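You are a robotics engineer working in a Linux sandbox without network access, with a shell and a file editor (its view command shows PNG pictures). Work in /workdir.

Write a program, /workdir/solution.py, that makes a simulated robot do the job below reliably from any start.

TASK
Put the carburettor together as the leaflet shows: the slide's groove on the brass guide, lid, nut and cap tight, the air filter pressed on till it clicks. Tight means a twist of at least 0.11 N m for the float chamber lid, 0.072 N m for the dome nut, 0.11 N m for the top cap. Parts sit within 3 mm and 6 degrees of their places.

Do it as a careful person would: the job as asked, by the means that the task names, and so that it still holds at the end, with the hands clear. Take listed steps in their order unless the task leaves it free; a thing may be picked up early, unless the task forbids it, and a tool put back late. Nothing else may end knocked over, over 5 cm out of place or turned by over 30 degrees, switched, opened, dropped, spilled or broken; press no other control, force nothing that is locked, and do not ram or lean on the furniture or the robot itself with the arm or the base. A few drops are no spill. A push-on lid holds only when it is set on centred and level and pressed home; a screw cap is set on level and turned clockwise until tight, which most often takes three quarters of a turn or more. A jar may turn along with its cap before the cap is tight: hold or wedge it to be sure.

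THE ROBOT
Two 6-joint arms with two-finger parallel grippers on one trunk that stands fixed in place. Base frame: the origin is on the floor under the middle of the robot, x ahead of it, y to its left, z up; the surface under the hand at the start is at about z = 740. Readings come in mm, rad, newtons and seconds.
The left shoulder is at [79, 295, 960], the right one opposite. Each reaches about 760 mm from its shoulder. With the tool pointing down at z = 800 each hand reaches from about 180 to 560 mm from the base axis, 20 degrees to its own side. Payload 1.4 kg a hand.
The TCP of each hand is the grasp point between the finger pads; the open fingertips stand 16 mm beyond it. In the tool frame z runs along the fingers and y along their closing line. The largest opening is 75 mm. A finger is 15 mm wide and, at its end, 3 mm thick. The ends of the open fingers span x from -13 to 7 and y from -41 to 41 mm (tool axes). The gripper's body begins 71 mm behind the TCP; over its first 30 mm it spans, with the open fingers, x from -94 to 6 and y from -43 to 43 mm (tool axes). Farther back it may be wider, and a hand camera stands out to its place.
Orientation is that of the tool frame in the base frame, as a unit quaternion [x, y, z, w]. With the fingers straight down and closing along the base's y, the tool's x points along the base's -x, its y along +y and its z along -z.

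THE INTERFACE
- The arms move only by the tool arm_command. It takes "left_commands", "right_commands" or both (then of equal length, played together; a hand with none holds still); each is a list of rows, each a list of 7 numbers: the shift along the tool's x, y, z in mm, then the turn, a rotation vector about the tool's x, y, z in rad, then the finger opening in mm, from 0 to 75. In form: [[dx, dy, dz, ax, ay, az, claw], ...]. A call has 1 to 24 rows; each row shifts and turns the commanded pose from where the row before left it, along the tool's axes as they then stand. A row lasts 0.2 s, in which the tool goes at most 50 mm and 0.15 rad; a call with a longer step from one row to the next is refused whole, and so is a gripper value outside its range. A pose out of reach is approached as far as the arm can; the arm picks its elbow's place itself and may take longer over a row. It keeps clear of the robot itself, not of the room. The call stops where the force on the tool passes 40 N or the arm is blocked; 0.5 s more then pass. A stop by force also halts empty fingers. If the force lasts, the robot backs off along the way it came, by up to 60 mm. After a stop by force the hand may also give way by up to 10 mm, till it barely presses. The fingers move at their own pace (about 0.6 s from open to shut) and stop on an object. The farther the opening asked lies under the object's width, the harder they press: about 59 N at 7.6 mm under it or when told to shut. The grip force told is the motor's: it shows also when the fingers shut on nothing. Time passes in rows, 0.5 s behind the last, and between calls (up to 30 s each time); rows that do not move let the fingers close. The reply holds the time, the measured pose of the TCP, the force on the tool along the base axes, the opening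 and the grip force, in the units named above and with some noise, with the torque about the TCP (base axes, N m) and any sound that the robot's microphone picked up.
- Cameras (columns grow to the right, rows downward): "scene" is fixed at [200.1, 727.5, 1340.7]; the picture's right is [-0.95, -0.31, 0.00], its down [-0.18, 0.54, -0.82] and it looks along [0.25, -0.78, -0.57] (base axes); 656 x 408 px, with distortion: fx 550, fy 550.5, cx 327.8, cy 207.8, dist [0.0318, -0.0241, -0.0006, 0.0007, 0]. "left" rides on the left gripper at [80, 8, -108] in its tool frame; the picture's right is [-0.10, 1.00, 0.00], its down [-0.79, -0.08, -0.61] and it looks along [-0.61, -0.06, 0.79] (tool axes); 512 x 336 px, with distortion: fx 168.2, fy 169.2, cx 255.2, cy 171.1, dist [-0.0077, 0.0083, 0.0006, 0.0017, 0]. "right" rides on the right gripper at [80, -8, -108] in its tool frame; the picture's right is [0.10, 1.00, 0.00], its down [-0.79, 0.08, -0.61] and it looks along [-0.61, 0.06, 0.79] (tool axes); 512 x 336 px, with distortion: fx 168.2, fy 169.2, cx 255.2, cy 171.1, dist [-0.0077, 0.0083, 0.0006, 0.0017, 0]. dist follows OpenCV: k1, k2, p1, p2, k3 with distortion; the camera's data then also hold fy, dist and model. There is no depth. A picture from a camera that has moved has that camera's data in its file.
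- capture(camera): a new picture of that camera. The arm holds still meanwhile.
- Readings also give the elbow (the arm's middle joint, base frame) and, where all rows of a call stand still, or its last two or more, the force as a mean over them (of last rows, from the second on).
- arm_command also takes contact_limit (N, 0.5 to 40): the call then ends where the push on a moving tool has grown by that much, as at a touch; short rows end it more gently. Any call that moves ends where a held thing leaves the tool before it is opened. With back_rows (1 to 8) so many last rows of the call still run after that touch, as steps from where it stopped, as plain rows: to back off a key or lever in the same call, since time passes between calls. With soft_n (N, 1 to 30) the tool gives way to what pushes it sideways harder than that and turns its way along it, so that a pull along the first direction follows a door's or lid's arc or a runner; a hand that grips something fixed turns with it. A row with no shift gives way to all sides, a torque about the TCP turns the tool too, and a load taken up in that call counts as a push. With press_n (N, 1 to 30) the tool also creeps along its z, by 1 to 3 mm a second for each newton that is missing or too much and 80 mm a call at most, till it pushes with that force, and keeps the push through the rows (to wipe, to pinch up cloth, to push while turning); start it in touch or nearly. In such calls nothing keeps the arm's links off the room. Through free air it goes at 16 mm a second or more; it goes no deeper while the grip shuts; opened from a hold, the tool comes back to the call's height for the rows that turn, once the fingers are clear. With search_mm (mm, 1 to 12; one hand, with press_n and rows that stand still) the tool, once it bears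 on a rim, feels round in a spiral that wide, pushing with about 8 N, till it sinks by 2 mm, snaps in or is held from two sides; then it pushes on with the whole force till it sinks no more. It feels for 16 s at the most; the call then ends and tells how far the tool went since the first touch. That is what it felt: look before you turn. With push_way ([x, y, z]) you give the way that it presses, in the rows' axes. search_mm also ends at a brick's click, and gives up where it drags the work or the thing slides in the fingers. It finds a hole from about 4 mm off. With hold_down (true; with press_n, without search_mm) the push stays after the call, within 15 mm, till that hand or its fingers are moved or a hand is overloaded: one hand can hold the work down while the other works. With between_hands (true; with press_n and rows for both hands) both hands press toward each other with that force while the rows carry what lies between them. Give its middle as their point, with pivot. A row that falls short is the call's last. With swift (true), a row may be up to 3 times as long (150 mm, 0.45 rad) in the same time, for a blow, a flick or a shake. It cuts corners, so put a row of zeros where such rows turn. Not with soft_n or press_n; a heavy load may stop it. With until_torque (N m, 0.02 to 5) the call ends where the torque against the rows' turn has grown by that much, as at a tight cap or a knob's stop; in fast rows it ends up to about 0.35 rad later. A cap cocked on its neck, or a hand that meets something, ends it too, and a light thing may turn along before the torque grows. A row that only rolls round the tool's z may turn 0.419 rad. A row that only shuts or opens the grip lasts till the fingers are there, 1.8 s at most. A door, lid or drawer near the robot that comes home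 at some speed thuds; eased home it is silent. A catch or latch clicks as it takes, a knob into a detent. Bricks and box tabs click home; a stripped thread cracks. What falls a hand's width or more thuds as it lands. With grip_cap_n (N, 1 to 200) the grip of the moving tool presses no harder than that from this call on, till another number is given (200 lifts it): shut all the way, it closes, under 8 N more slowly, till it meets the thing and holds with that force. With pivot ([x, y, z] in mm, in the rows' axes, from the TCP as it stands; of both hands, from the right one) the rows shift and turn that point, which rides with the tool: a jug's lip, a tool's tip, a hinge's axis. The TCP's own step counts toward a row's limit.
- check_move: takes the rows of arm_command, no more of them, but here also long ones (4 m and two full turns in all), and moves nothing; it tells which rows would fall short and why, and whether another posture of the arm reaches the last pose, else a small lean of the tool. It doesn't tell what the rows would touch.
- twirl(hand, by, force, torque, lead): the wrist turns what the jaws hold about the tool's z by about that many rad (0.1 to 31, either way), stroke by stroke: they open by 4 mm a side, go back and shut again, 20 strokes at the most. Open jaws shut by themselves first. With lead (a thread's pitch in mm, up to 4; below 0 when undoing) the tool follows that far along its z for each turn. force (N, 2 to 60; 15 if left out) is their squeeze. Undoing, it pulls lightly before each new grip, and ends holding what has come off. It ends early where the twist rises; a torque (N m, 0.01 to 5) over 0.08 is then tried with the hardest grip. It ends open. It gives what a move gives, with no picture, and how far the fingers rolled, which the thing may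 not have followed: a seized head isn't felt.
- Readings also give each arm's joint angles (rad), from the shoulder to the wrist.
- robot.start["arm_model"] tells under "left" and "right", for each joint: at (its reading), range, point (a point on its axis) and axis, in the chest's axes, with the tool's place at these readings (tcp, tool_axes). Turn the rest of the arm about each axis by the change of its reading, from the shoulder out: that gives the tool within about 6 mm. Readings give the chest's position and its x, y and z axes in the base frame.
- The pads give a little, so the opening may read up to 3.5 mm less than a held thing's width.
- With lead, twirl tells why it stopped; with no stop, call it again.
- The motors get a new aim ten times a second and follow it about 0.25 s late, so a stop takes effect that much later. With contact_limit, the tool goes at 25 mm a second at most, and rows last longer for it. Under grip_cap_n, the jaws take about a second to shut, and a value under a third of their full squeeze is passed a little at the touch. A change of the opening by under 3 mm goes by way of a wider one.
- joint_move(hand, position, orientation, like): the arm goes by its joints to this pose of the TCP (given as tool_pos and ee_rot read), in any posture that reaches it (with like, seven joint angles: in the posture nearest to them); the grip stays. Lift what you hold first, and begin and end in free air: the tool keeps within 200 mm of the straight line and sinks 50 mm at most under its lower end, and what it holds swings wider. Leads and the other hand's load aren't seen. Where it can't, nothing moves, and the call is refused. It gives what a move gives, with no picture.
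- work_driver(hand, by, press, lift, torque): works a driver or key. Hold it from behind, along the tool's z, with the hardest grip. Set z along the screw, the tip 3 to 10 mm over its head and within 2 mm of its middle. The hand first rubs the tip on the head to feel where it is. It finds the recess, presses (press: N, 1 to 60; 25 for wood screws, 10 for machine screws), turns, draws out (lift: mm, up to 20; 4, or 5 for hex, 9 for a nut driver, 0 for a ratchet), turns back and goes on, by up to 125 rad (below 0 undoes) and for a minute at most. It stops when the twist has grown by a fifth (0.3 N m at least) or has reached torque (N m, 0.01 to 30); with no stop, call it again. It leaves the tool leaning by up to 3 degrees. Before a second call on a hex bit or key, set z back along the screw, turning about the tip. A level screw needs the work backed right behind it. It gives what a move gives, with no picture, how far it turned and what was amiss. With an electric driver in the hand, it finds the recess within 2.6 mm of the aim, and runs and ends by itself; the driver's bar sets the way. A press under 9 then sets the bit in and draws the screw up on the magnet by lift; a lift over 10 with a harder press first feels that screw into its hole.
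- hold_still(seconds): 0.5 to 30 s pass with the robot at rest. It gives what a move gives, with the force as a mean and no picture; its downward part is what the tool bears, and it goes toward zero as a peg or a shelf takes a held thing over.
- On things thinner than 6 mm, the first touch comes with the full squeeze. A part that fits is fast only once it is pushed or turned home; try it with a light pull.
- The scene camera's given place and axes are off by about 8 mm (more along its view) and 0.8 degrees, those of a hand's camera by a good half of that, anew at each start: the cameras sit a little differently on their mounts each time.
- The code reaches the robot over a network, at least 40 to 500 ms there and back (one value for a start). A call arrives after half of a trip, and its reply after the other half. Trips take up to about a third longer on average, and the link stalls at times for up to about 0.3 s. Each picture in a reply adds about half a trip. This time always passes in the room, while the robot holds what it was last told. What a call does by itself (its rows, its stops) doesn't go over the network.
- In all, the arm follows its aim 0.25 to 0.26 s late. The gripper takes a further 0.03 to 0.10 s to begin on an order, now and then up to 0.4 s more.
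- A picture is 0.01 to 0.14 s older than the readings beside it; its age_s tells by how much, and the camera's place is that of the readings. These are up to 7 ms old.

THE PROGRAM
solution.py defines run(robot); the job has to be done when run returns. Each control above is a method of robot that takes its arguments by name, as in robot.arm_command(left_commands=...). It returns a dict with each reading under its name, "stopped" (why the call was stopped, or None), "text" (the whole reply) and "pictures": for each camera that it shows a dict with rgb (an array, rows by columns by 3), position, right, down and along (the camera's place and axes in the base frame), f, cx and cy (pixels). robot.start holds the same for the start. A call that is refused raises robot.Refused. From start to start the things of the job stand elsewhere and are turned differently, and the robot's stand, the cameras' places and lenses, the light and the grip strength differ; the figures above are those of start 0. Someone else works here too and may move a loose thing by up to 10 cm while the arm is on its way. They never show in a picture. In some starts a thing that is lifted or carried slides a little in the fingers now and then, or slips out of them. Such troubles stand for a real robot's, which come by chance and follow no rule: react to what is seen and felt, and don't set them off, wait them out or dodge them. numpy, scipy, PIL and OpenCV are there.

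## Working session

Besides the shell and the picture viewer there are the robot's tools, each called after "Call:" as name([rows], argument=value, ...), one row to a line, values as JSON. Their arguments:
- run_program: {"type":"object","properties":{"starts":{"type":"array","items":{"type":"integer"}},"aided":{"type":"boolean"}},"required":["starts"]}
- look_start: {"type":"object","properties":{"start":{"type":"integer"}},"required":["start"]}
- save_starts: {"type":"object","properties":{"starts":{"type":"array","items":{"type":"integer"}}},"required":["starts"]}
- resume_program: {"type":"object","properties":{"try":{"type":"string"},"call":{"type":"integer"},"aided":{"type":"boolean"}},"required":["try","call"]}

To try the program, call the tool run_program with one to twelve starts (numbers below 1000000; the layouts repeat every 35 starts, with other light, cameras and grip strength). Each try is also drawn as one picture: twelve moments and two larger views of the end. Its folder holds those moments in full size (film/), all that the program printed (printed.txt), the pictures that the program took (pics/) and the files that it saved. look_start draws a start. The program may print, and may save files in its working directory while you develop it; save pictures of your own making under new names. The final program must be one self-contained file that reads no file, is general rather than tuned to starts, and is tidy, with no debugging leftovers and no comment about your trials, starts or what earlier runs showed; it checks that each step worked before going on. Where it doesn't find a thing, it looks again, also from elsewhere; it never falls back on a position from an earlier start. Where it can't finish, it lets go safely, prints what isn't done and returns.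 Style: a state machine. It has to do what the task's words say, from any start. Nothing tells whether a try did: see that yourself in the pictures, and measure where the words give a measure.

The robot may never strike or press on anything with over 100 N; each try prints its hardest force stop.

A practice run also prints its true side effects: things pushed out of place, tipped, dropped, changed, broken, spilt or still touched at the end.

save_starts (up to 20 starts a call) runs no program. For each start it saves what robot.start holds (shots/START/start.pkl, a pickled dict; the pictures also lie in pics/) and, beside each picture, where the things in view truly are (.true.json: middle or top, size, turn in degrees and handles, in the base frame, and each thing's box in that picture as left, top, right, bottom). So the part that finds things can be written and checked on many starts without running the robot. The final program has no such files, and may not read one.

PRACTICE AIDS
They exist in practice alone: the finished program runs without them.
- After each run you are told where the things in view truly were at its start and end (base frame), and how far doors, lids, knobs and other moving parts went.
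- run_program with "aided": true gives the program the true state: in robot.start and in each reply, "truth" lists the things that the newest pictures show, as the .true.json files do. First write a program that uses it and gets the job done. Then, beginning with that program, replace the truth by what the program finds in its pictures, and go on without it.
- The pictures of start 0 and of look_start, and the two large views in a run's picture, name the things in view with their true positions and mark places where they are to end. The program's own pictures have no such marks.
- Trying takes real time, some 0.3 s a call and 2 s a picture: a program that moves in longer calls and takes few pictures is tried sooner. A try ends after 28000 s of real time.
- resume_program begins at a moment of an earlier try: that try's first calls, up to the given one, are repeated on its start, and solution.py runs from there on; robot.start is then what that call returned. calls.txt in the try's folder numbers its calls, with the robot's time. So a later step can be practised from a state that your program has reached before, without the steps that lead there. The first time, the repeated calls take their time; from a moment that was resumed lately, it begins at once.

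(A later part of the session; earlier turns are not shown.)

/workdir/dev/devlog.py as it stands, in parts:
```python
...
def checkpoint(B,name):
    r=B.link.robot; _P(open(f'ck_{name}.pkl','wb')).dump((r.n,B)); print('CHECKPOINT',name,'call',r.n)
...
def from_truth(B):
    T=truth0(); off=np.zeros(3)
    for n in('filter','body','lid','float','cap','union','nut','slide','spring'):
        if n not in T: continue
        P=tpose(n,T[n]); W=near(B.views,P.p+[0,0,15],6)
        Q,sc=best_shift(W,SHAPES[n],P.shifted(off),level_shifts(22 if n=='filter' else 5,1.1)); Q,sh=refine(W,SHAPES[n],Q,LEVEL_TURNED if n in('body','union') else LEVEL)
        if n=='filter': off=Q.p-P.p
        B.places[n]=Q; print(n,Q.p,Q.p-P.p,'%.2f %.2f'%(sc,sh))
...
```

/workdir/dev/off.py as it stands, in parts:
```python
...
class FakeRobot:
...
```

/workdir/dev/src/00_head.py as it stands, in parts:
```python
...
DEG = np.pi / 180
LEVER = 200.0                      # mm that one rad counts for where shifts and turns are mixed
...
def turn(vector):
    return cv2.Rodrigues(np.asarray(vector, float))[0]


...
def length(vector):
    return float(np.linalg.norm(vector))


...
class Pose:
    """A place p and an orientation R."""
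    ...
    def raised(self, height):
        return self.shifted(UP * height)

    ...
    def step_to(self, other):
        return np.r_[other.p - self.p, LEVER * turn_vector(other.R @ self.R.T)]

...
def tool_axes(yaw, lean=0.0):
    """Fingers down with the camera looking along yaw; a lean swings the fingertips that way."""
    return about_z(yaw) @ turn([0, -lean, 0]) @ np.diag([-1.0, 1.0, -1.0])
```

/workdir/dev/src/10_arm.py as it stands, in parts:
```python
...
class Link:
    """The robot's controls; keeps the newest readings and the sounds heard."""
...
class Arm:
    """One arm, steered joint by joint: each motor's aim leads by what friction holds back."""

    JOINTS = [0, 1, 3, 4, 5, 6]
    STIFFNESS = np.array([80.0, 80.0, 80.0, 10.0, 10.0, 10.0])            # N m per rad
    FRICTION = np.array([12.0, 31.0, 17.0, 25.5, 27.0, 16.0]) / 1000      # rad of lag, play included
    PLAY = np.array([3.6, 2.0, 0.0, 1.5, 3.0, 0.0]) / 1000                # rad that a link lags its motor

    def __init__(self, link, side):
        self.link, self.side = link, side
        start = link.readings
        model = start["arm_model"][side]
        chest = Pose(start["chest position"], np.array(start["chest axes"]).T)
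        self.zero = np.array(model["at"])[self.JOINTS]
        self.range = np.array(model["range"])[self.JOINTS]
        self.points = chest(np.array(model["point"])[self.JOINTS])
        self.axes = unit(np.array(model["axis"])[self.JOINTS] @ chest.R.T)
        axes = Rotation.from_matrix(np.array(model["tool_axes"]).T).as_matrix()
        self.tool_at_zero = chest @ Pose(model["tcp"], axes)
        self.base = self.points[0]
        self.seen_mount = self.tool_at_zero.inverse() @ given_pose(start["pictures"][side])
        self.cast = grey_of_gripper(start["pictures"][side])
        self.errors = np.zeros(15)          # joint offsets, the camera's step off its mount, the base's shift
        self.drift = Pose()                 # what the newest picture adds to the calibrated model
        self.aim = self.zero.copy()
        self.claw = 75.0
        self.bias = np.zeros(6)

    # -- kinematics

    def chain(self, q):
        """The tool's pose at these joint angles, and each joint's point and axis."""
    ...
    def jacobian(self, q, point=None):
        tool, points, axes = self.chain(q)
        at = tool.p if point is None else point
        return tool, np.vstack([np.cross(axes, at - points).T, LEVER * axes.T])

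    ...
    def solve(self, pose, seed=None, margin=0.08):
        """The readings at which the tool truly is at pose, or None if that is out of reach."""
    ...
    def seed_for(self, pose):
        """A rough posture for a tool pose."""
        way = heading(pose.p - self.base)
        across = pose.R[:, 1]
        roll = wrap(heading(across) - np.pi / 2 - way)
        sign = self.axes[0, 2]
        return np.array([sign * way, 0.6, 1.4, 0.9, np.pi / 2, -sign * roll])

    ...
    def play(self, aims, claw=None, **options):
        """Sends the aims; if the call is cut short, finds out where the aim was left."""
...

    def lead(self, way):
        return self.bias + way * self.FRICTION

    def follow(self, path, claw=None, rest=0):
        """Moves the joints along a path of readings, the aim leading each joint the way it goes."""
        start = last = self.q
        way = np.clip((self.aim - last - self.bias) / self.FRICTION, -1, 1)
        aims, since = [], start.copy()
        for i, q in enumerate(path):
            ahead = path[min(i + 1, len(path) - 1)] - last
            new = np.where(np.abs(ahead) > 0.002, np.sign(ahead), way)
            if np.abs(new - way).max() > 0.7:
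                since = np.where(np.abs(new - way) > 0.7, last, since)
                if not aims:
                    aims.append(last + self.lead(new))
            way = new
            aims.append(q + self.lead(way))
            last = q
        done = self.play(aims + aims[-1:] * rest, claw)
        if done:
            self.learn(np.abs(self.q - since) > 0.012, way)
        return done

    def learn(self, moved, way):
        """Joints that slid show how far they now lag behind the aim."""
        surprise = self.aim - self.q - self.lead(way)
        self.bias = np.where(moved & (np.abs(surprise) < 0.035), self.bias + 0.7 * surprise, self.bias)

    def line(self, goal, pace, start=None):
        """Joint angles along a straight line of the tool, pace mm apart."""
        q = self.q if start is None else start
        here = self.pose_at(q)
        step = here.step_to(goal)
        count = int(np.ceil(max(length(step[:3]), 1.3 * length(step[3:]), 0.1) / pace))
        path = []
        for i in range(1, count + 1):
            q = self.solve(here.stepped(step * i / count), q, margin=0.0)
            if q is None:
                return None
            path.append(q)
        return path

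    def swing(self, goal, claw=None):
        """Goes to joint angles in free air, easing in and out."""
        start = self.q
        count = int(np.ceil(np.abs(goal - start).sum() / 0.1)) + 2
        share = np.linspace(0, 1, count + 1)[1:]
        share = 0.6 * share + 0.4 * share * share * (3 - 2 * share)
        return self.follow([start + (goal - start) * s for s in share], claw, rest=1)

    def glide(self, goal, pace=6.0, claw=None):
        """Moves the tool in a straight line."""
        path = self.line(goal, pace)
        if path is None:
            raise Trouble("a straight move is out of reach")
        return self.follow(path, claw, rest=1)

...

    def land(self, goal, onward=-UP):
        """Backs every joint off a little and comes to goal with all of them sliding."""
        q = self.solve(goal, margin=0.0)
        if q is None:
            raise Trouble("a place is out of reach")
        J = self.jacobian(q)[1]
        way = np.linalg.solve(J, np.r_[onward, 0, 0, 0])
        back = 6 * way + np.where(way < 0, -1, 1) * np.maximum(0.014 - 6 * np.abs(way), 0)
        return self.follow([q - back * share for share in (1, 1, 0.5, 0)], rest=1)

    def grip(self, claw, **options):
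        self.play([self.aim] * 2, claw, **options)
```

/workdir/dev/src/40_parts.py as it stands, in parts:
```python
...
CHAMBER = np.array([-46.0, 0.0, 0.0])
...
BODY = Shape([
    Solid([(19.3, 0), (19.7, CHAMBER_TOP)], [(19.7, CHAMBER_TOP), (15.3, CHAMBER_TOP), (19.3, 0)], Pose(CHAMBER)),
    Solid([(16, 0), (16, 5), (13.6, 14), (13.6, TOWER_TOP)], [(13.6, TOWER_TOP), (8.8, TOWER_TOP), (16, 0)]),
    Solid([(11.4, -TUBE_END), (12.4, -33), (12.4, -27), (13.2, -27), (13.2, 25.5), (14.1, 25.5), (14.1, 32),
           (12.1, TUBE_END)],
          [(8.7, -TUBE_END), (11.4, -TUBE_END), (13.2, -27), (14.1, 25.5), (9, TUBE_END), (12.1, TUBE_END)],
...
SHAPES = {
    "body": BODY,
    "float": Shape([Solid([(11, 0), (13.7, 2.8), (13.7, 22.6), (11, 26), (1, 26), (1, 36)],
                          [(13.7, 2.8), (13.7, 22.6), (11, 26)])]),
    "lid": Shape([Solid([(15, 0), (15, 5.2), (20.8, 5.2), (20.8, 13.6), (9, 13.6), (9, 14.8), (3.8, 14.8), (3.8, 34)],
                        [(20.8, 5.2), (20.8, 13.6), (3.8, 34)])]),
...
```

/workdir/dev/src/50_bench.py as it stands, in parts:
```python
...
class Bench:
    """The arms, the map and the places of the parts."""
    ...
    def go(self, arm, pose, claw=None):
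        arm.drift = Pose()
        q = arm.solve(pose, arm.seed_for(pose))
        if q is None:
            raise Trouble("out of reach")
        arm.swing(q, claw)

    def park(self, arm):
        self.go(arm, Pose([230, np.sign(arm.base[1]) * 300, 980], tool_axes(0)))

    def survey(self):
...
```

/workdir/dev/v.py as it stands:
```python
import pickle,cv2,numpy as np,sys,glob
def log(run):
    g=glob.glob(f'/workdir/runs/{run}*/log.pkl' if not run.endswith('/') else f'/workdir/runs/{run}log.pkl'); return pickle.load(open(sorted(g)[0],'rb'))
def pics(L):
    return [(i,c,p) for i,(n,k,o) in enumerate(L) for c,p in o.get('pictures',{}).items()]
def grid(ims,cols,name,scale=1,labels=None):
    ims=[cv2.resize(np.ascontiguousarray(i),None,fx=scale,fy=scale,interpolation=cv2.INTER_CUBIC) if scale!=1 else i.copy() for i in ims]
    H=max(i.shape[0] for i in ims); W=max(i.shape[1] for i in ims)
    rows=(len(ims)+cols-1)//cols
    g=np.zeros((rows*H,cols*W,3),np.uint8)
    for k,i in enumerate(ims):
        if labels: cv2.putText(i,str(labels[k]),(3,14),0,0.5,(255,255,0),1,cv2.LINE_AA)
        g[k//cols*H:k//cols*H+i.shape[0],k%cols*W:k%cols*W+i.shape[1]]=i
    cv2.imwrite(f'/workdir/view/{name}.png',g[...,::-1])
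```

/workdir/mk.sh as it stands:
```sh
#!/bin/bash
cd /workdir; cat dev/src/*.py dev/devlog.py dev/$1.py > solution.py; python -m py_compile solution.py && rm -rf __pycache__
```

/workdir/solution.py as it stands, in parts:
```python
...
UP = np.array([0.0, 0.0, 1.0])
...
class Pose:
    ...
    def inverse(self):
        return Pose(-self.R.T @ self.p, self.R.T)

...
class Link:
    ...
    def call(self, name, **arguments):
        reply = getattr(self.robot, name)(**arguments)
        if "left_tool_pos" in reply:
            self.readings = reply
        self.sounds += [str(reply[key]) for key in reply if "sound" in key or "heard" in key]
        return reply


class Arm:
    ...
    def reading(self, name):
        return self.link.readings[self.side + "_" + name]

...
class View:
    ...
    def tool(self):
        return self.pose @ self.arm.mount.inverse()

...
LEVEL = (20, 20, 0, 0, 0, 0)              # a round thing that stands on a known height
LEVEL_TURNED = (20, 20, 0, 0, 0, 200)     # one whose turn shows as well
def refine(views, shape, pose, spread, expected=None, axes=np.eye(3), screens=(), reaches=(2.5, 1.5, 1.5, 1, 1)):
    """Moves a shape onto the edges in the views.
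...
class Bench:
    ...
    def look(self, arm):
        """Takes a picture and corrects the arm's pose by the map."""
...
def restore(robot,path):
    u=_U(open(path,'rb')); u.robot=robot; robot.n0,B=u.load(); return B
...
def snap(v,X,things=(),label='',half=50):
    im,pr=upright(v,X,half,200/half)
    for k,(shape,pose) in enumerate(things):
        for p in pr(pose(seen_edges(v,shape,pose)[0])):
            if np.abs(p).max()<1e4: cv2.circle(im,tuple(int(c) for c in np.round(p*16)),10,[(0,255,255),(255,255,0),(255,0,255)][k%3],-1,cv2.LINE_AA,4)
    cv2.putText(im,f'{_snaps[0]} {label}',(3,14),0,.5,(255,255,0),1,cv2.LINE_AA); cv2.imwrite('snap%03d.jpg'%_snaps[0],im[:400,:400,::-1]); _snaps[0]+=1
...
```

```bash
cd /workdir && python - <<'E'
s=open('dev/src/10_arm.py').read()
a=s.index("    def lead(self, way):"); b=s.index("    def line(self")
s=s[:a]+'''    def lead(self, way):
        return self.bias + way * self.friction

    def follow(self, path, claw=None, rest=1):
        """Moves the joints along a path of angles, the aim leading each joint the way it goes."""
        held = since = self.q
        aim, way, aims = self.aim, np.zeros(6), []
        for i, q in enumerate(path):
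            ahead = path[min(i + 2, len(path) - 1)] - held
            new = np.where(np.abs(ahead) > 0.003, np.sign(ahead), way)
            if i == 0:
                aims.append(np.where(new != 0, held + self.lead(0.8 * new), aim))
            since, way = np.where(new != way, held, since), new
            held = np.where((q - held) * way > 0, q, held)
            aim = np.where(way != 0, held + self.lead(way), aim)
            aims.append(aim)
        done = self.play(aims + aims[-1:] * rest, claw)
        if done:
            self.learn(way, (self.q - since) * way > 0.006, np.abs(held - since) > 0.006)
        return done

    def learn(self, way, slid, should_slide):
        """Joints that slid show how far they lag behind the aim; those that stuck, how far at least."""
        surprise = self.aim - self.q - self.lead(way)
        surprise = np.where(slid | should_slide, np.clip(surprise, -0.015, 0.015), 0)
        self.bias = np.clip(self.bias + self.BIAS_GAIN * surprise, -0.03, 0.03)
        self.friction = np.clip(self.friction + self.FRICTION_GAIN * surprise * way,
                                0.4 * self.FRICTION, 2 * self.FRICTION)

'''+s[b:]
s=s.replace("np.array([12.0, 31.0, 17.0, 25.5, 27.0, 16.0])","np.array([11.0, 29.0, 17.0, 23.0, 24.0, 15.0])")
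s=s.replace("""rad that a link lags its motor
""","""rad that a link lags its motor
    SCATTER = np.array([3.0, 3.5, 5.0, 3.5, 3.0, 3.5]) / 1000             # rad by which a joint misses
    BIAS_GAIN = np.array([0.15, 0.3, 0.5, 0.3, 0.15, 0.15])
    FRICTION_GAIN = np.array([0.2, 0.35, 0.15, 0.25, 0.3, 0.3])
""")
s=s.replace("        self.bias = np.zeros(6)\n","        self.bias = np.zeros(6)\n        self.friction = self.FRICTION.copy()\n")
s=s.replace("for s in share], claw, rest=1)","for s in share], claw)").replace("self.follow(path, claw, rest=1)","self.follow(path, claw)")
a=s.index("    def land(self"); b=s.index("    def grip(self")
s=s[:a]+'''    def trim(self, goal, allowed, point=(0, 0, 0), spare=None, tries=8):
        """Nudges single joints till a point of the tool is at its goal.

        allowed: the miss that may remain along and about the base axes (mm and degrees).
        spare: a joint that stays as it is and will take up its share of the miss later."""
        scale = np.array(allowed, float) * [1, 1, 1, DEG * LEVER, DEG * LEVER, DEG * LEVER]
        for attempt in range(tries + 1):
            q, pose = self.q, self.pose
            miss = np.r_[self.miss(goal, point), pose.step_to(goal)[3:]]
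            J = self.jacobian(q + self.offsets, self.chain(q + self.offsets)[0](point))[1]
            if spare is not None:
                keep = np.eye(6) - np.outer(J[:, spare], J[:3, spare] @ np.eye(3, 6)) / length(J[:3, spare]) ** 2
                miss, J = keep @ miss, keep @ J
            miss, J = miss / scale, J / scale[:, None]
            if np.abs(miss).max() < 1 or attempt == tries:
                return np.abs(miss).max() < 1
            best = (np.inf, None)
            for choice in np.mgrid[(slice(2),) * 6].reshape(6, -1).T[1:].astype(bool):
                if spare is None or not choice[spare]:
                    A = J[:, choice]
                    step = np.zeros(6)
                    step[choice] = np.linalg.solve(A.T @ A + 20 * np.eye(choice.sum()), A.T @ miss)
                    noise = ((A * self.SCATTER[choice]) ** 2).sum()
                    cost = ((miss - J @ step) ** 4).sum() ** 0.5 + 0.4 * noise + 0.02 * choice.sum()
                    best = min(best, (cost, step), key=lambda option: option[0])
            self.nudge(best[1])

    def nudge(self, step):
        """Turns joints by small angles; a step too small to break a joint loose starts with one back."""
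        q = self.q
        small = (step != 0) & (np.abs(step) < 0.008)
        back = q + np.where(small, step, 0) + small * 0.014 * np.sign(self.jacobian(q)[1][2] + 1e-9)
        goal = q + step
        count = int(np.abs(step).max() / 0.04) + 2
        self.follow([back] * (3 * small.any()) + list(np.linspace(back, goal, count + 1)[1:]))

'''+s[b:]
open('dev/src/10_arm.py','w').write(s)
E
cat > dev/e5.py <<'E'
def main(robot):
    B=Bench(robot); B.survey(); from_truth(B); checkpoint(B,'survey')
    for a in B.arms:
        sg=np.sign(a.base[1]); print(1000*a.friction,1000*a.bias)
        for x,y,z,yaw in[(400,60,880,0),(340,0,860,-60),(450,100,870,30)]:
            G=Pose([x,sg*y,z],tool_axes(sg*yaw*DEG)); B.go(a,G.raised(25)); m=a.miss(G.raised(25))
            a.glide(G); m2=a.miss(G); n=robot.n
            ok=a.trim(G,(1,1,1,1.2,1.2,8)); print(m,m2,'trim',ok,robot.n-n,a.miss(G),end=' ')
            H=G.raised(-5); n=robot.n; ok=a.trim(H,(.4,.4,.4,1.2,1.2,8),spare=1); n=robot.n-n
            q=a.q; d=a.miss(H)[2]/a.jacobian(q)[1][2,1]; a.follow([q+np.eye(6)[1]*d*s for s in(.33,.66,1)]); print('fine',ok,n,a.miss(H),((a.q-q)*1000).round())
        B.park(a)
E
./mk.sh e5
```

```text
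(no output)
```

Call:
run_program(starts=[0,9])

```text
start 0: the program ran to its end; ended at 271 s after 112 calls; force stops 0; side effects: none; picture: runs/009_start0/film.png
truly, at the start (base frame, mm): carburettor body middle [416.0, 129.0, 778.0], turned 180.0 degrees; brass float middle [384.0, -61.0, 758.0], turned 13.0 degrees; fuel union middle [295.0, 170.0, 745.0], turned 158.0 degrees; throttle slide middle [287.0, -36.0, 757.0], turned 119.0 degrees; slide spring middle [496.0, -111.0, 755.0], turned -169.0 degrees; float chamber lid middle [266.0, 62.0, 757.0], turned 159.0 degrees; dome nut middle [509.0, 177.0, 748.0], turned 75.0 degrees; top cap middle [523.0, -29.0, 754.0], turned -26.0 degrees; air filter middle [431.0, 10.0, 754.0], turned -180.0 degrees; sprocket middle [525.0, 390.0, 761.0], turned -70.0 degrees; wheel hub middle [525.0, 555.0, 768.0], turned -90.0 degrees
truly, at the end (base frame, mm): carburettor body middle [416.0, 129.0, 778.0], turned 180.0 degrees; brass float middle [384.0, -61.0, 758.0], turned 13.0 degrees; fuel union middle [295.0, 170.0, 745.0], turned 158.0 degrees; throttle slide middle [287.0, -36.0, 757.0], turned 119.0 degrees; slide spring middle [496.0, -111.0, 755.0], turned -169.0 degrees; float chamber lid middle [266.0, 62.0, 757.0], turned 159.0 degrees; dome nut middle [509.0, 177.0, 748.0], turned 75.0 degrees; top cap middle [523.0, -29.0, 754.0], turned -26.0 degrees; air filter middle [431.0, 10.0, 754.0], turned -180.0 degrees; sprocket middle [525.0, 390.0, 761.0], turned -70.0 degrees
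filter [437.41   9.79 740.  ] [ 6.41 -0.21  0.  ] 0.61 0.72
body [402.64 133.03 740.  ] [7.64 0.03 0.  ] 0.42 0.54
lid [271.79  62.06 740.  ] [5.79 0.06 0.  ] 0.53 0.66
float [390.33 -61.87 740.  ] [ 6.33 -0.87  0.  ] 0.46 0.56
cap [529.58 -29.5  740.  ] [ 6.58 -0.5   0.  ] 0.59 0.77
union [294.78 173.02 740.  ] [6.27 0.39 0.  ] 0.35 0.65
nut [516.66 176.79 740.  ] [ 7.66 -0.21  0.  ] 0.47 0.55
slide [292.62 -35.87 740.  ] [5.62 0.13 0.  ] 0.44 0.60
spring [ 502.3  -112.36  740.  ] [ 6.3  -1.36  0.  ] 0.47 0.63
CHECKPOINT survey call 35
[12.97 23.28 17.91 21.52 23.07 12.93] [-0.09  0.73 -2.64 -2.98 -0.51  0.63]
[ 7.38 -2.84 -1.92] [-0.26  1.33 -0.84] trim True 1 [0.16 0.05 0.54] fine True 1 [-0.51  0.46 -0.01] [ 0.  6.  5. -5.  3.  5.]
[-0.42  1.74  1.92] [0.77 1.45 0.22] trim False 8 [ 1.15 -1.01  2.38] fine True 8 [-0.78  0.27 -1.3 ] [-1.  0.  0. -2.  0. -0.]
[-1.39 -0.37  0.11] [-1.49 -0.18 -1.52] trim True 3 [ 0.25 -0.19  0.33] fine True 1 [-0.1   0.19  0.42] [ 1.  8.  1. -0.  2.  3.]
[10.41 26.34 19.76 23.29 23.91 13.24] [-1.33  2.64 -1.09 -1.46 -1.42 -0.67]
[ 0.2  -0.77  1.27] [ 1.29 -0.15 -0.31] trim False 8 [0.73 0.03 1.3 ] fine False 8 [-0.27  0.29 -3.35] [-0. -0.  0.  0.  0. -0.]
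[ 0.65 -0.02 -4.49] [ 0.62 -0.37 -5.06] trim True 2 [ 0.51  0.27 -0.55] fine True 1 [-1.09 -1.73 -0.85] [ 1.  9.  2. -7.  1.  1.]
[-1.26  1.23  0.39] [-1.14  1.25  0.33] trim False 8 [0.38 0.11 2.46] fine True 3 [-0.25  0.19 -2.27] [-0.  0.  0.  0.  0. -1.]
calls 112 pics 12 real 183 s cpu 13

start 9: the program ran to its end; ended at 244 s after 93 calls; force stops 0; side effects: none; picture: runs/009_start9/film.png
truly, at the start (base frame, mm): carburettor body middle [414.0, -138.0, 778.0], turned -1.0 degrees; brass float middle [434.0, -56.0, 758.0], turned 71.0 degrees; fuel union middle [557.0, 75.0, 745.0], turned -97.0 degrees; throttle slide middle [617.0, -92.0, 757.0], turned -79.0 degrees; slide spring middle [600.0, -126.0, 755.0], turned -152.0 degrees; float chamber lid middle [528.0, -158.0, 757.0], turned -111.0 degrees; dome nut middle [412.0, 23.0, 748.0], turned -89.0 degrees; top cap middle [611.0, -229.0, 754.0], turned 55.0 degrees; air filter middle [564.0, -20.0, 754.0], turned 3.0 degrees
truly, at the end (base frame, mm): carburettor body middle [414.0, -138.0, 778.0], turned -1.0 degrees; brass float middle [434.0, -56.0, 758.0], turned 71.0 degrees; fuel union middle [557.0, 75.0, 745.0], turned -97.0 degrees; throttle slide middle [617.0, -92.0, 757.0], turned -79.0 degrees; slide spring middle [600.0, -126.0, 755.0], turned -152.0 degrees; float chamber lid middle [528.0, -158.0, 757.0], turned -111.0 degrees; dome nut middle [412.0, 23.0, 748.0], turned -89.0 degrees; top cap middle [611.0, -229.0, 754.0], turned 55.0 degrees; air filter middle [564.0, -20.0, 754.0], turned 3.0 degrees
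filter [567.02 -21.59 740.  ] [ 3.02 -1.59  0.  ] 0.59 0.69
body [ 436.88 -143.61  740.  ] [ 1.96 -1.25  0.  ] 0.40 0.48
lid [ 531.38 -159.4   740.  ] [ 3.38 -1.4   0.  ] 0.51 0.62
float [436.7  -57.23 740.  ] [ 2.7  -1.23  0.  ] 0.46 0.55
cap [ 614.57 -231.48  740.  ] [ 3.57 -2.48  0.  ] 0.51 0.73
union [560.57  67.54 740.  ] [ 4.42 -0.51  0.  ] 0.38 0.64
nut [415.75  22.42 740.  ] [ 3.75 -0.58  0.  ] 0.42 0.37
slide [620.28 -93.82 740.  ] [ 3.28 -1.82  0.  ] 0.36 0.52
spring [ 603.58 -128.14  740.  ] [ 3.58 -2.14  0.  ] 0.41 0.59
CHECKPOINT survey call 34
[13.59 25.35 15.95 26.06 19.47 13.52] [-0.17  1.56 -2.15  0.01  0.71 -0.95]
[-0.26 -0.53  1.59] [-0.2   2.12 -0.73] trim True 6 [-0.15 -0.1   0.1 ] fine True 1 [-0.18  0.01 -1.35] [ 0.  7.  0.  0. -0. -0.]
[ 1.82 -1.18  5.81] [0.36 0.88 1.82] trim True 2 [-0.07 -0.06 -0.34] fine True 2 [-0.28  0.73 -4.11] [ 1. -0. -0.  0.  0.  2.]
[-1.38 -0.63  0.47] [ 1.82 -2.09  2.  ] trim True 6 [-0.44 -0.7  -0.61] fine True 2 [-0.88  0.35 -3.68] [ 1.  0.  1. -1.  4. -0.]
[12.27 26.39 18.56 21.39 18.89 14.83] [-1.37  4.04 -0.49 -3.76 -0.93 -0.75]
[-0.39 -0.06  0.14] [ 0.82 -0.39 -0.18] trim True 0 [ 0.82 -0.39 -0.18] fine True 3 [-0.07 -0.05  0.32] [ 1.  0.  0. -0.  2. -2.]
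[-0.99 -1.8   0.45] [ 1.06 -0.9   1.72] trim True 4 [-0.05  0.28  0.92] fine True 1 [-0.09 -0.13 -1.95] [ 0.  4.  0.  0. -0. -3.]
[-0.54  0.49 -0.28] [-0.99  1.74  0.19] trim True 6 [ 0.83 -0.61  0.84] fine True 1 [-0.99 -0.28 -3.55] [-1.  0.  1. -1.  0. -0.]
calls 93 pics 12 real 165 s cpu 13
```

```bash
cd /workdir
cat > dev/snaps.py <<'E'
import sys,glob,cv2; sys.path.insert(0,'/workdir/dev')
from v import grid
fs=sorted(glob.glob(f'/workdir/runs/{sys.argv[1]}/snap*.jpg'))
if len(sys.argv)>2: fs=[fs[i] for i in eval('np.r_[%s]'%sys.argv[2],{'np':__import__('numpy')}) if i<len(fs)]
print(len(fs)); grid([cv2.imread(f)[...,::-1] for f in fs[:16]],4,'a')
E
cat > dev/x.py <<'E'
GRIPS={'float':(27.4,27),'lid':(41.6,22),'union':(17.6,18),'nut':(15,17.5),'slide':(17,36),'spring':(12,34),'cap':(33.2,17.5),'filter':(48,28),'body':(27,72)}
def st(a,tag=''):
    r=a.link.readings; print('   ',tag,'t',r['time'],'p',a.pose.p,'tilt %.1f'%(180-a.pose.tilt/DEG),'F',np.array(a.reading('ft_force')),'T',np.array(a.reading('ft_torque')),'op',a.opening,a.reading('grasp_force'),'lag',((a.aim-a.q)*1000).round())
def tru(B,*names):
    for t in B.link.robot.log[-1][2].get('truth',[]) or []:
        if t['name'].split()[-1] in names: print('      TRUE',t['name'],t['centre'],t['yaw'],t['tilt'],t['foot_top_z'])
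def pick(B,a,n,yaw,force=20,lean=0,h=None):
    w,h0=GRIPS[n]; h=h or h0; sp=LEVEL_TURNED if n in('body','union') else LEVEL
    G=lambda:Pose(B.places[n].p+UP*h,tool_axes(yaw,lean))
    B.go(a,G().raised(130),min(75,w+24)); a.glide(G().raised(50),12); v=B.look(a)
    P,sh=refine([v],SHAPES[n],B.places[n],sp); print('pick',n,v.located,P.p-B.places[n].p,'%.2f'%sh); B.places[n]=P
    a.glide(G()); a.trim(G(),(1,1,1.5,1.5,1.5,5),tries=3); v=B.look(a); st(a,'at')
    P,sh=refine([v],SHAPES[n],P,sp); print('  down',v.located,P.p-B.places[n].p,'%.2f'%sh,'in tool',(v.tool.inverse()@P).p); snap(v,P.p+UP*15,[(SHAPES[n],P)],n+' open')
    a.grip(0,grip_cap_n=force); st(a,'shut'); v=B.look(a)
    P,sh=refine([v],SHAPES[n],P,sp); H=v.tool.inverse()@P; print('  shut',v.located,'%.2f'%sh,H.p)
    a.glide(a.pose.raised(25),5); a.glide(a.pose.raised(max(860-a.pose.p[2],10)),15); v=B.look(a)
    P,sh=refine([v],SHAPES[n],v.tool@H,(1,1,1,2,4,2),axes=v.tool.R); H2=v.tool.inverse()@P; print('  up',v.located,'%.2f'%sh,H.step_to(H2)); snap(v,P.p+UP*15,[(SHAPES[n],P)],n+' held'); st(a,'up')
    return H
def over(B,a,n,H,target,yaw,gap=4,off=(0,0,0)):
    R=tool_axes(yaw); G=lambda:Pose(B.places['body'](target)+off-R@H.p,R)
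    B.go(a,G().raised(55)); v=B.look(a)
    P,sh=refine([v],BODY,B.places['body'],LEVEL_TURNED,screens=[(SHAPES[n],v.tool@H)]); print('over',v.located,B.places['body'].step_to(P),'%.2f'%sh); B.places['body']=P
    a.glide(G().raised(gap),8); v=B.look(a)
    P,sh=refine([v],BODY,B.places['body'],LEVEL_TURNED,screens=[(SHAPES[n],v.tool@H)]); print('  low',v.located,B.places['body'].step_to(P),'%.2f'%sh); B.places['body']=P
    ok=a.trim(G().raised(gap),(.5,.5,2,1.2,1.2,8),H.p,tries=5); print('  trim',ok,a.miss(G(),H.p))
    snap(v,P(target),[(BODY,P),(SHAPES[n],v.tool@H)],n+' over'); return G()
def peek(B,a,X,label,things=(),names=()):
    v=B.look(a); snap(v,X,things,label); tru(B,*names); return v
E
cat > dev/e6.py <<'E'
exec(open('/workdir/dev/x.py').read())
def main(robot):
    B=restore(robot,'/workdir/runs/009_start0/ck_survey.pkl'); L,R=B.arms; body=B.places['body']
    B.go(R,Pose([370,-20,860],tool_axes(80*DEG,40*DEG))) if 0 else None
    H=pick(B,L,'float',-45*DEG)
    B.go(R,Pose([410,-30,830],tool_axes(70*DEG,35*DEG)))
    G=over(B,L,'float',H,CHAMBER+[0,0,50],0); X=body(CHAMBER+[0,0,55])
    peek(B,R,X,'side',[(BODY,B.places['body']),(SHAPES['float'],L.pose@H)],('float','body'))
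    L.glide(G.raised(-9),2); st(L,'in'); print(L.miss(G,H.p)); peek(B,R,X,'side',(),('float','body'))
    L.grip(38); st(L,'open'); L.glide(G.raised(45),8); peek(B,L,X,'after',(),('float','body'))
    checkpoint(B,'float')
    L.glide(G.raised(80),12); B.park(R)
    H=pick(B,L,'lid',-30*DEG,force=40)
    B.go(R,Pose([410,-30,830],tool_axes(70*DEG,35*DEG)))
    G=over(B,L,'lid',H,CHAMBER+[0,0,50],45*DEG); B.H=H; B.G=G
    peek(B,R,X,'side',[(BODY,B.places['body']),(SHAPES['lid'],L.pose@H)],('lid','body'))
    checkpoint(B,'lidover')
    L.glide(G.raised(-8),2); st(L,'in'); print(L.miss(G,H.p)); peek(B,R,X,'side',(),('lid','body'))
    checkpoint(B,'lidin')
    r=B.link.call('twirl',hand='left',by=1.2,force=30,torque=.15,lead=1.5); print(r['text'][-600:]); st(L,'twirled'); peek(B,R,X,'side',(),('lid','body'))
E
./mk.sh e6
```

```text
(no output)
```

Call:
resume_program(try="009_start0", call=35, aided=true)

```text
start 0: the program ran to its end; ended at 91 s after 0 calls; force stops 0; side effects: none; picture: runs/010_start0/film.png
truly, at the start (base frame, mm): carburettor body middle [416.0, 129.0, 778.0], turned 180.0 degrees; brass float middle [384.0, -61.0, 758.0], turned 13.0 degrees; fuel union middle [295.0, 170.0, 745.0], turned 158.0 degrees; throttle slide middle [287.0, -36.0, 757.0], turned 119.0 degrees; slide spring middle [496.0, -111.0, 755.0], turned -169.0 degrees; float chamber lid middle [266.0, 62.0, 757.0], turned 159.0 degrees; dome nut middle [509.0, 177.0, 748.0], turned 75.0 degrees; top cap middle [523.0, -29.0, 754.0], turned -26.0 degrees; air filter middle [431.0, 10.0, 754.0], turned -180.0 degrees; sprocket middle [525.0, 390.0, 761.0], turned -70.0 degrees; wheel hub middle [525.0, 555.0, 768.0], turned -90.0 degrees
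truly, at the end (base frame, mm): carburettor body middle [416.0, 129.0, 778.0], turned 180.0 degrees; brass float middle [384.0, -61.0, 758.0], turned 13.0 degrees; fuel union middle [295.0, 170.0, 745.0], turned 158.0 degrees; throttle slide middle [287.0, -36.0, 757.0], turned 119.0 degrees; slide spring middle [496.0, -111.0, 755.0], turned -169.0 degrees; float chamber lid middle [266.0, 62.0, 757.0], turned 159.0 degrees; dome nut middle [509.0, 177.0, 748.0], turned 75.0 degrees; top cap middle [523.0, -29.0, 754.0], turned -26.0 degrees; air filter middle [431.0, 10.0, 754.0], turned -180.0 degrees; sprocket middle [525.0, 390.0, 761.0], turned -70.0 degrees; wheel hub middle [525.0, 555.0, 768.0], turned -90.0 degrees
Traceback (most recent call last):
  File "solution.py", line 1039, in run
    try: main(robot)
         ~~~~^^^^^^^
  File "solution.py", line 1046, in main
    H=pick(B,L,'float',-45*DEG)
  File "<string>", line 10, in pick
  File "solution.py", line 963, in go
    raise Trouble("out of reach")
<run_path>.Trouble: out of reach
calls 35 pics 0 real 0 s cpu 0
```

```bash
cd /workdir && cat > dev/t10.py <<'E'
exec(open('/workdir/dev/off.py').read())
L=log('009_start0/'); link=Link(FakeRobot(L)); a=Arm(link,'left'); print(a.range.T, a.points, a.base)
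for lean in(0,20,35,45):
  print('lean',lean)
  for z in(760,800,830,860,900,940):
    out=[]
    for roll in(0,45,75,90,110):
        ok=[]
        for r in range(150,760,10):
            R=turn([0,-lean*DEG,0])@tool_axes(roll*DEG); P=Pose([60+r,300,z],R)
            if a.solve(P,a.seed_for(Pose(P.p,tool_axes(roll*DEG))),margin=.05) is not None: ok.append(r)
        out.append((ok[0],ok[-1]) if ok else None)
    print(z,out)
E
python dev/t10.py
```

```text
[[-2.58 -1.54  0.03 -1.54  0.03 -2.06]
 [ 3.02  2.06  3.05  1.54  3.11  2.06]] [[  60.   299.9  919.2]
 [  79.5  295.3  960.1]
 [ 121.8  285.4 1220.5]
 [ 367.3  227.9 1214.4]
 [ 405.6  218.9 1140.4]
 [ 367.2  228.2 1105.1]] [ 60.  299.9 919.2]
lean 0
760 [(150, 480), (150, 490), (150, 510), (150, 520), (150, 540)]
800 [(150, 480), (150, 490), (150, 510), (150, 520), (150, 530)]
830 [(150, 470), (150, 480), (150, 500), (150, 510), (150, 530)]
860 [(150, 460), (150, 480), (150, 490), (150, 510), (150, 520)]
900 [(150, 440), (150, 460), (150, 470), (150, 490), (150, 500)]
940 [(150, 410), (150, 420), (150, 440), (150, 450), (150, 470)]
lean 20
760 [(150, 570), (160, 580), (180, 600), (190, 610), (210, 620)]
800 [(150, 560), (150, 570), (150, 590), (170, 600), (190, 620)]
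830 [(150, 560), (150, 570), (150, 590), (150, 600), (150, 610)]
860 [(150, 550), (150, 560), (150, 580), (150, 590), (150, 610)]
900 [(150, 530), (150, 550), (150, 570), (150, 580), (150, 600)]
940 [(150, 520), (150, 530), (150, 550), (150, 560), (150, 580)]
lean 35
760 [(220, 630), (230, 640), (240, 650), (250, 660), (270, 680)]
800 [(200, 620), (210, 640), (230, 650), (240, 660), (260, 670)]
830 [(160, 620), (180, 630), (210, 650), (220, 660), (250, 670)]
860 [(150, 610), (150, 630), (150, 640), (150, 650), (200, 670)]
900 [(150, 600), (150, 610), (150, 630), (150, 640), (150, 660)]
940 [(150, 590), (150, 600), (150, 620), (150, 630), (150, 650)]
lean 45
760 [(260, 670), (270, 670), (280, 690), (280, 690), (290, 700)]
800 [(250, 660), (260, 670), (280, 690), (290, 700), (300, 710)]
830 [(230, 660), (240, 670), (260, 680), (280, 690), (290, 710)]
860 [(150, 660), (200, 670), (230, 680), (250, 690), (280, 700)]
900 [(150, 650), (150, 660), (150, 670), (150, 680), (150, 700)]
940 [(150, 630), (150, 640), (150, 660), (150, 670), (150, 690)]
```

```bash
cd /workdir && sed -i "s/pick(B,L,'float',-45\*DEG)/pick(B,L,'float',-125*DEG)/" dev/e6.py && sed -i "s/G().raised(130)/G().raised(100)/" dev/x.py && ./mk.sh e6
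```

```text
(no output)
```

Call:
resume_program(try="009_start0", call=35, aided=true)

```text
start 0: the program ran to its end; ended at 91 s after 0 calls; force stops 0; side effects: none; picture: runs/011_start0/film.png
truly, at the start (base frame, mm): carburettor body middle [416.0, 129.0, 778.0], turned 180.0 degrees; brass float middle [384.0, -61.0, 758.0], turned 13.0 degrees; fuel union middle [295.0, 170.0, 745.0], turned 158.0 degrees; throttle slide middle [287.0, -36.0, 757.0], turned 119.0 degrees; slide spring middle [496.0, -111.0, 755.0], turned -169.0 degrees; float chamber lid middle [266.0, 62.0, 757.0], turned 159.0 degrees; dome nut middle [509.0, 177.0, 748.0], turned 75.0 degrees; top cap middle [523.0, -29.0, 754.0], turned -26.0 degrees; air filter middle [431.0, 10.0, 754.0], turned -180.0 degrees; sprocket middle [525.0, 390.0, 761.0], turned -70.0 degrees; wheel hub middle [525.0, 555.0, 768.0], turned -90.0 degrees
truly, at the end (base frame, mm): carburettor body middle [416.0, 129.0, 778.0], turned 180.0 degrees; brass float middle [384.0, -61.0, 758.0], turned 13.0 degrees; fuel union middle [295.0, 170.0, 745.0], turned 158.0 degrees; throttle slide middle [287.0, -36.0, 757.0], turned 119.0 degrees; slide spring middle [496.0, -111.0, 755.0], turned -169.0 degrees; float chamber lid middle [266.0, 62.0, 757.0], turned 159.0 degrees; dome nut middle [509.0, 177.0, 748.0], turned 75.0 degrees; top cap middle [523.0, -29.0, 754.0], turned -26.0 degrees; air filter middle [431.0, 10.0, 754.0], turned -180.0 degrees; sprocket middle [525.0, 390.0, 761.0], turned -70.0 degrees; wheel hub middle [525.0, 555.0, 768.0], turned -90.0 degrees
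Traceback (most recent call last):
  File "solution.py", line 1039, in run
    try: main(robot)
         ~~~~^^^^^^^
  File "solution.py", line 1046, in main
    H=pick(B,L,'float',-125*DEG)
  File "<string>", line 10, in pick
  File "solution.py", line 963, in go
    raise Trouble("out of reach")
<run_path>.Trouble: out of reach
calls 35 pics 0 real 0 s cpu 0
```

```bash
cd /workdir && sed -i "s/pick(B,L,'float',-125\*DEG)/pick(B,L,'float',-150*DEG)/" dev/e6.py && cat > dev/t10.py <<'E'
exec(open('/workdir/dev/off.py').read())
L=log('009_start0/'); link=Link(FakeRobot(L)); a=Arm(link,'left')
for yaw in(-150,-125,-45,30,55):
    P=Pose([390,-62,867],tool_axes(yaw*DEG)); print(yaw,a.seed_for(P),a.solve(P,a.seed_for(P),0))
E
python dev/t10.py; ./mk.sh e6
```

```text
-150 [ 0.83  0.6   1.4   0.9   1.57 -1.79] [ 0.92  0.92  0.94  1.28  1.57 -1.7 ]
-125 [ 0.83  0.6   1.4   0.9   1.57 -1.35] [ 0.92  1.05  0.69  1.4   1.57 -1.26]
-45 [0.83 0.6  1.4  0.9  1.57 0.05] None
30 [0.83 0.6  1.4  0.9  1.57 1.36] [0.75 1.05 0.69 1.4  1.57 1.27]
55 [0.83 0.6  1.4  0.9  1.57 1.79] [0.74 0.92 0.94 1.28 1.57 1.7 ]
```

Call:
resume_program(try="009_start0", call=35, aided=true)

```text
start 0: the program ran to its end; ended at 185 s after 49 calls; force stops 0; side effects: cb lid is still touched; picture: runs/012_start0/film.png
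truly, at the start (base frame, mm): carburettor body middle [416.0, 129.0, 778.0], turned 180.0 degrees; brass float middle [384.0, -61.0, 758.0], turned 13.0 degrees; fuel union middle [295.0, 170.0, 745.0], turned 158.0 degrees; throttle slide middle [287.0, -36.0, 757.0], turned 119.0 degrees; slide spring middle [496.0, -111.0, 755.0], turned -169.0 degrees; float chamber lid middle [266.0, 62.0, 757.0], turned 159.0 degrees; dome nut middle [509.0, 177.0, 748.0], turned 75.0 degrees; top cap middle [523.0, -29.0, 754.0], turned -26.0 degrees; air filter middle [431.0, 10.0, 754.0], turned -180.0 degrees; sprocket middle [525.0, 390.0, 761.0], turned -70.0 degrees; wheel hub middle [525.0, 555.0, 768.0], turned -90.0 degrees
truly, at the end (base frame, mm): carburettor body middle [416.0, 129.0, 778.0], turned 180.0 degrees; brass float middle [442.0, 132.0, 770.0], turned 163.0 degrees; fuel union middle [295.0, 170.0, 745.0], turned 158.0 degrees; throttle slide middle [287.0, -36.0, 757.0], turned 119.0 degrees; slide spring middle [496.0, -111.0, 755.0], turned -169.0 degrees; float chamber lid middle [268.0, 60.0, 858.0], turned 159.0 degrees; dome nut middle [509.0, 177.0, 748.0], turned 75.0 degrees; top cap middle [523.0, -29.0, 754.0], turned -26.0 degrees; air filter middle [431.0, 10.0, 754.0], turned -180.0 degrees; carburettor leaflet middle [753.0, 73.0, 873.0], turned -86.0 degrees; sprocket middle [525.0, 390.0, 761.0], turned -70.0 degrees
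      TRUE brass float [442.0, 132.0, 770.0] 163.0 0 [752.0, 788.0]
CHECKPOINT float call 67
pick lid 174 [0.06 0.12 0.  ] 0.78
    at t 169.5 p [270.46  61.92 762.03] tilt 0.1 F [ 0.8 -0.1  3.7] T [ 0.    0.17 -0.06] op 65.4 0.1 lag [  4.  22.  14. -19.  30.   7.]
  down 107 [-0.2 -0.3  0. ] 0.79 in tool [-1.08  0.56 22.03]
    shut t 171.5 p [270.23  62.3  761.55] tilt 0.4 F [-0.6  1.6  5.1] T [-0.19  0.03 -0.02] op 40.3 34.0 lag [  2.  21.  14. -20.  24.   6.]
  shut 124 0.74 [-0.99 -0.36 21.43]
  up 167 0.70 [ 0.05 -0.08 -0.24  0.64 -1.37  0.  ]
    up t 175.8 p [272.95  61.95 861.41] tilt 0.6 F [ 0.2  1.4 -5.1] T [-0.15  0.   -0.07] op 40.3 34.4 lag [  9. -32. -23.  27.  21.   7.]
  [83] arm_command {'right hand out of reach, approached as far as the arm can': 'row 13 (row 13: the arm would meet the other arm; short by 8.0 mm and 0.017 rad)'}
Traceback (most recent call last):
  File "solution.py", line 1039, in run
    try: main(robot)
         ~~~~^^^^^^^
  File "solution.py", line 1055, in main
    B.go(R,Pose([410,-30,830],tool_axes(70*DEG,35*DEG)))
    ~~~~^^^^^^^^^^^^^^^^^^^^^^^^^^^^^^^^^^^^^^^^^^^^^^^^
  File "solution.py", line 964, in go
    arm.swing(q, claw)
    ~~~~~~~~~^^^^^^^^^
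  File "solution.py", line 398, in swing
    return self.follow([start + (goal - start) * s for s in share], claw)
           ~~~~~~~~~~~^^^^^^^^^^^^^^^^^^^^^^^^^^^^^^^^^^^^^^^^^^^^^^^^^^^
  File "solution.py", line 365, in follow
    done = self.play(aims + aims[-1:] * rest, claw)
  File "solution.py", line 337, in play
    self.regain_aim()
    ~~~~~~~~~~~~~~~^^
  File "solution.py", line 344, in regain_aim
    self.link.call("joint_move", hand=self.side, position=tool.p.tolist(),
    ~~~~~~~~~~~~~~^^^^^^^^^^^^^^^^^^^^^^^^^^^^^^^^^^^^^^^^^^^^^^^^^^^^^^^^
  File "solution.py", line 179, in call
    reply = getattr(self.robot, name)(**arguments)
  File "solution.py", line 990, in f
    o=getattr(s._r,n)(**k); s.log.append((n,k,o))
Refused: it found no way there; nothing moved
calls 83 pics 13 real 121 s cpu 4
```

```bash
cd /workdir && head -32 runs/012_start0/printed.txt; python dev/snaps.py 012_start0
```

```text
pick float 138 [0.08 0.01 0.  ] 0.64
    at t 114.2 p [390.69 -59.83 765.24] tilt 0.5 F [-3.1  1.2  2.6] T [ 0.18 -0.08 -0.01] op 50.9 0.1 lag [-10.  24.   5. -10. -19. -11.]
  down 118 [ 0.22 -0.18  0.  ] 0.61 in tool [-1.03  1.74 25.26]
    shut t 117.1 p [390.44 -59.99 765.02] tilt 0.6 F [-1.6  1.7  3. ] T [0.06 0.02 0.04] op 26.6 16.7 lag [-10.  24.   4.  -9. -17. -11.]
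  shut 127 0.74 [-0.74 -0.43 25.  ]
  up 176 0.82 [-0.19 -0.11  0.75 -0.13  2.79  0.01]
    up t 121.5 p [391.54 -60.87 858.08] tilt 0.6 F [-1.6  1.2 -4.7] T [-0.03 -0.13  0.01] op 26.6 16.0 lag [ -3. -41. -15.  18. -17.  -5.]
  [51] arm_command {'right hand out of reach, approached as far as the arm can': 'row 17 (row 17: the arm would meet the other arm; short by 12.0 mm and 0.052 rad)'}
over 247 [ 0.01 -0.07  0.    0.    0.    0.56] 0.63
  low 244 [-0.15  0.03  0.    0.    0.    0.49] 0.59
  trim True [-0.29  0.26 -3.05]
      TRUE carburettor body [416.0, 129.0, 778.0] 180.0 0 [740.0, 816.0]
      TRUE brass float [442.0, 133.0, 811.0] 165.0 1 [792.0, 829.0]
    in t 147.4 p [447.78 132.74 806.92] tilt 0.3 F [0.2 1.  4.7] T [-0.03  0.14  0.07] op 26.6 16.1 lag [ 10.  32.   5. -13.  21. -14.]
[-0.17  0.54  8.07]
      TRUE carburettor body [416.0, 129.0, 778.0] 180.0 0 [740.0, 816.0]
      TRUE brass float [442.0, 132.0, 800.0] 163.0 0 [781.0, 818.0]
    open t 148.6 p [447.97 132.55 806.95] tilt 0.4 F [0.4 1.3 5.5] T [0.03 0.11 0.05] op 38.4 0.1 lag [ 10.  32.   6. -12.  22. -12.]
      TRUE carburettor body [416.0, 129.0, 778.0] 180.0 0 [740.0, 816.0]
      TRUE brass float [442.0, 132.0, 770.0] 163.0 0 [752.0, 788.0]
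CHECKPOINT float call 67
pick lid 174 [0.06 0.12 0.  ] 0.78
    at t 169.5 p [270.46  61.92 762.03] tilt 0.1 F [ 0.8 -0.1  3.7] T [ 0.    0.17 -0.06] op 65.4 0.1 lag [  4.  22.  14. -19.  30.   7.]
  down 107 [-0.2 -0.3  0. ] 0.79 in tool [-1.08  0.56 22.03]
    shut t 171.5 p [270.23  62.3  761.55] tilt 0.4 F [-0.6  1.6  5.1] T [-0.19  0.03 -0.02] op 40.3 34.0 lag [  2.  21.  14. -20.  24.   6.]
  shut 124 0.74 [-0.99 -0.36 21.43]
  up 167 0.70 [ 0.05 -0.08 -0.24  0.64 -1.37  0.  ]
    up t 175.8 p [272.95  61.95 861.41] tilt 0.6 F [ 0.2  1.4 -5.1] T [-0.15  0.   -0.07] op 40.3 34.4 lag [  9. -32. -23.  27.  21.   7.]
  [83] arm_command {'right hand out of reach, approached as far as the arm can': 'row 13 (row 13: the arm would meet the other arm; short by 8.0 mm and 0.017 rad)'}
Traceback (most recent call last):
  File "solution.py", line 1039, in run
    try: main(robot)
8
```

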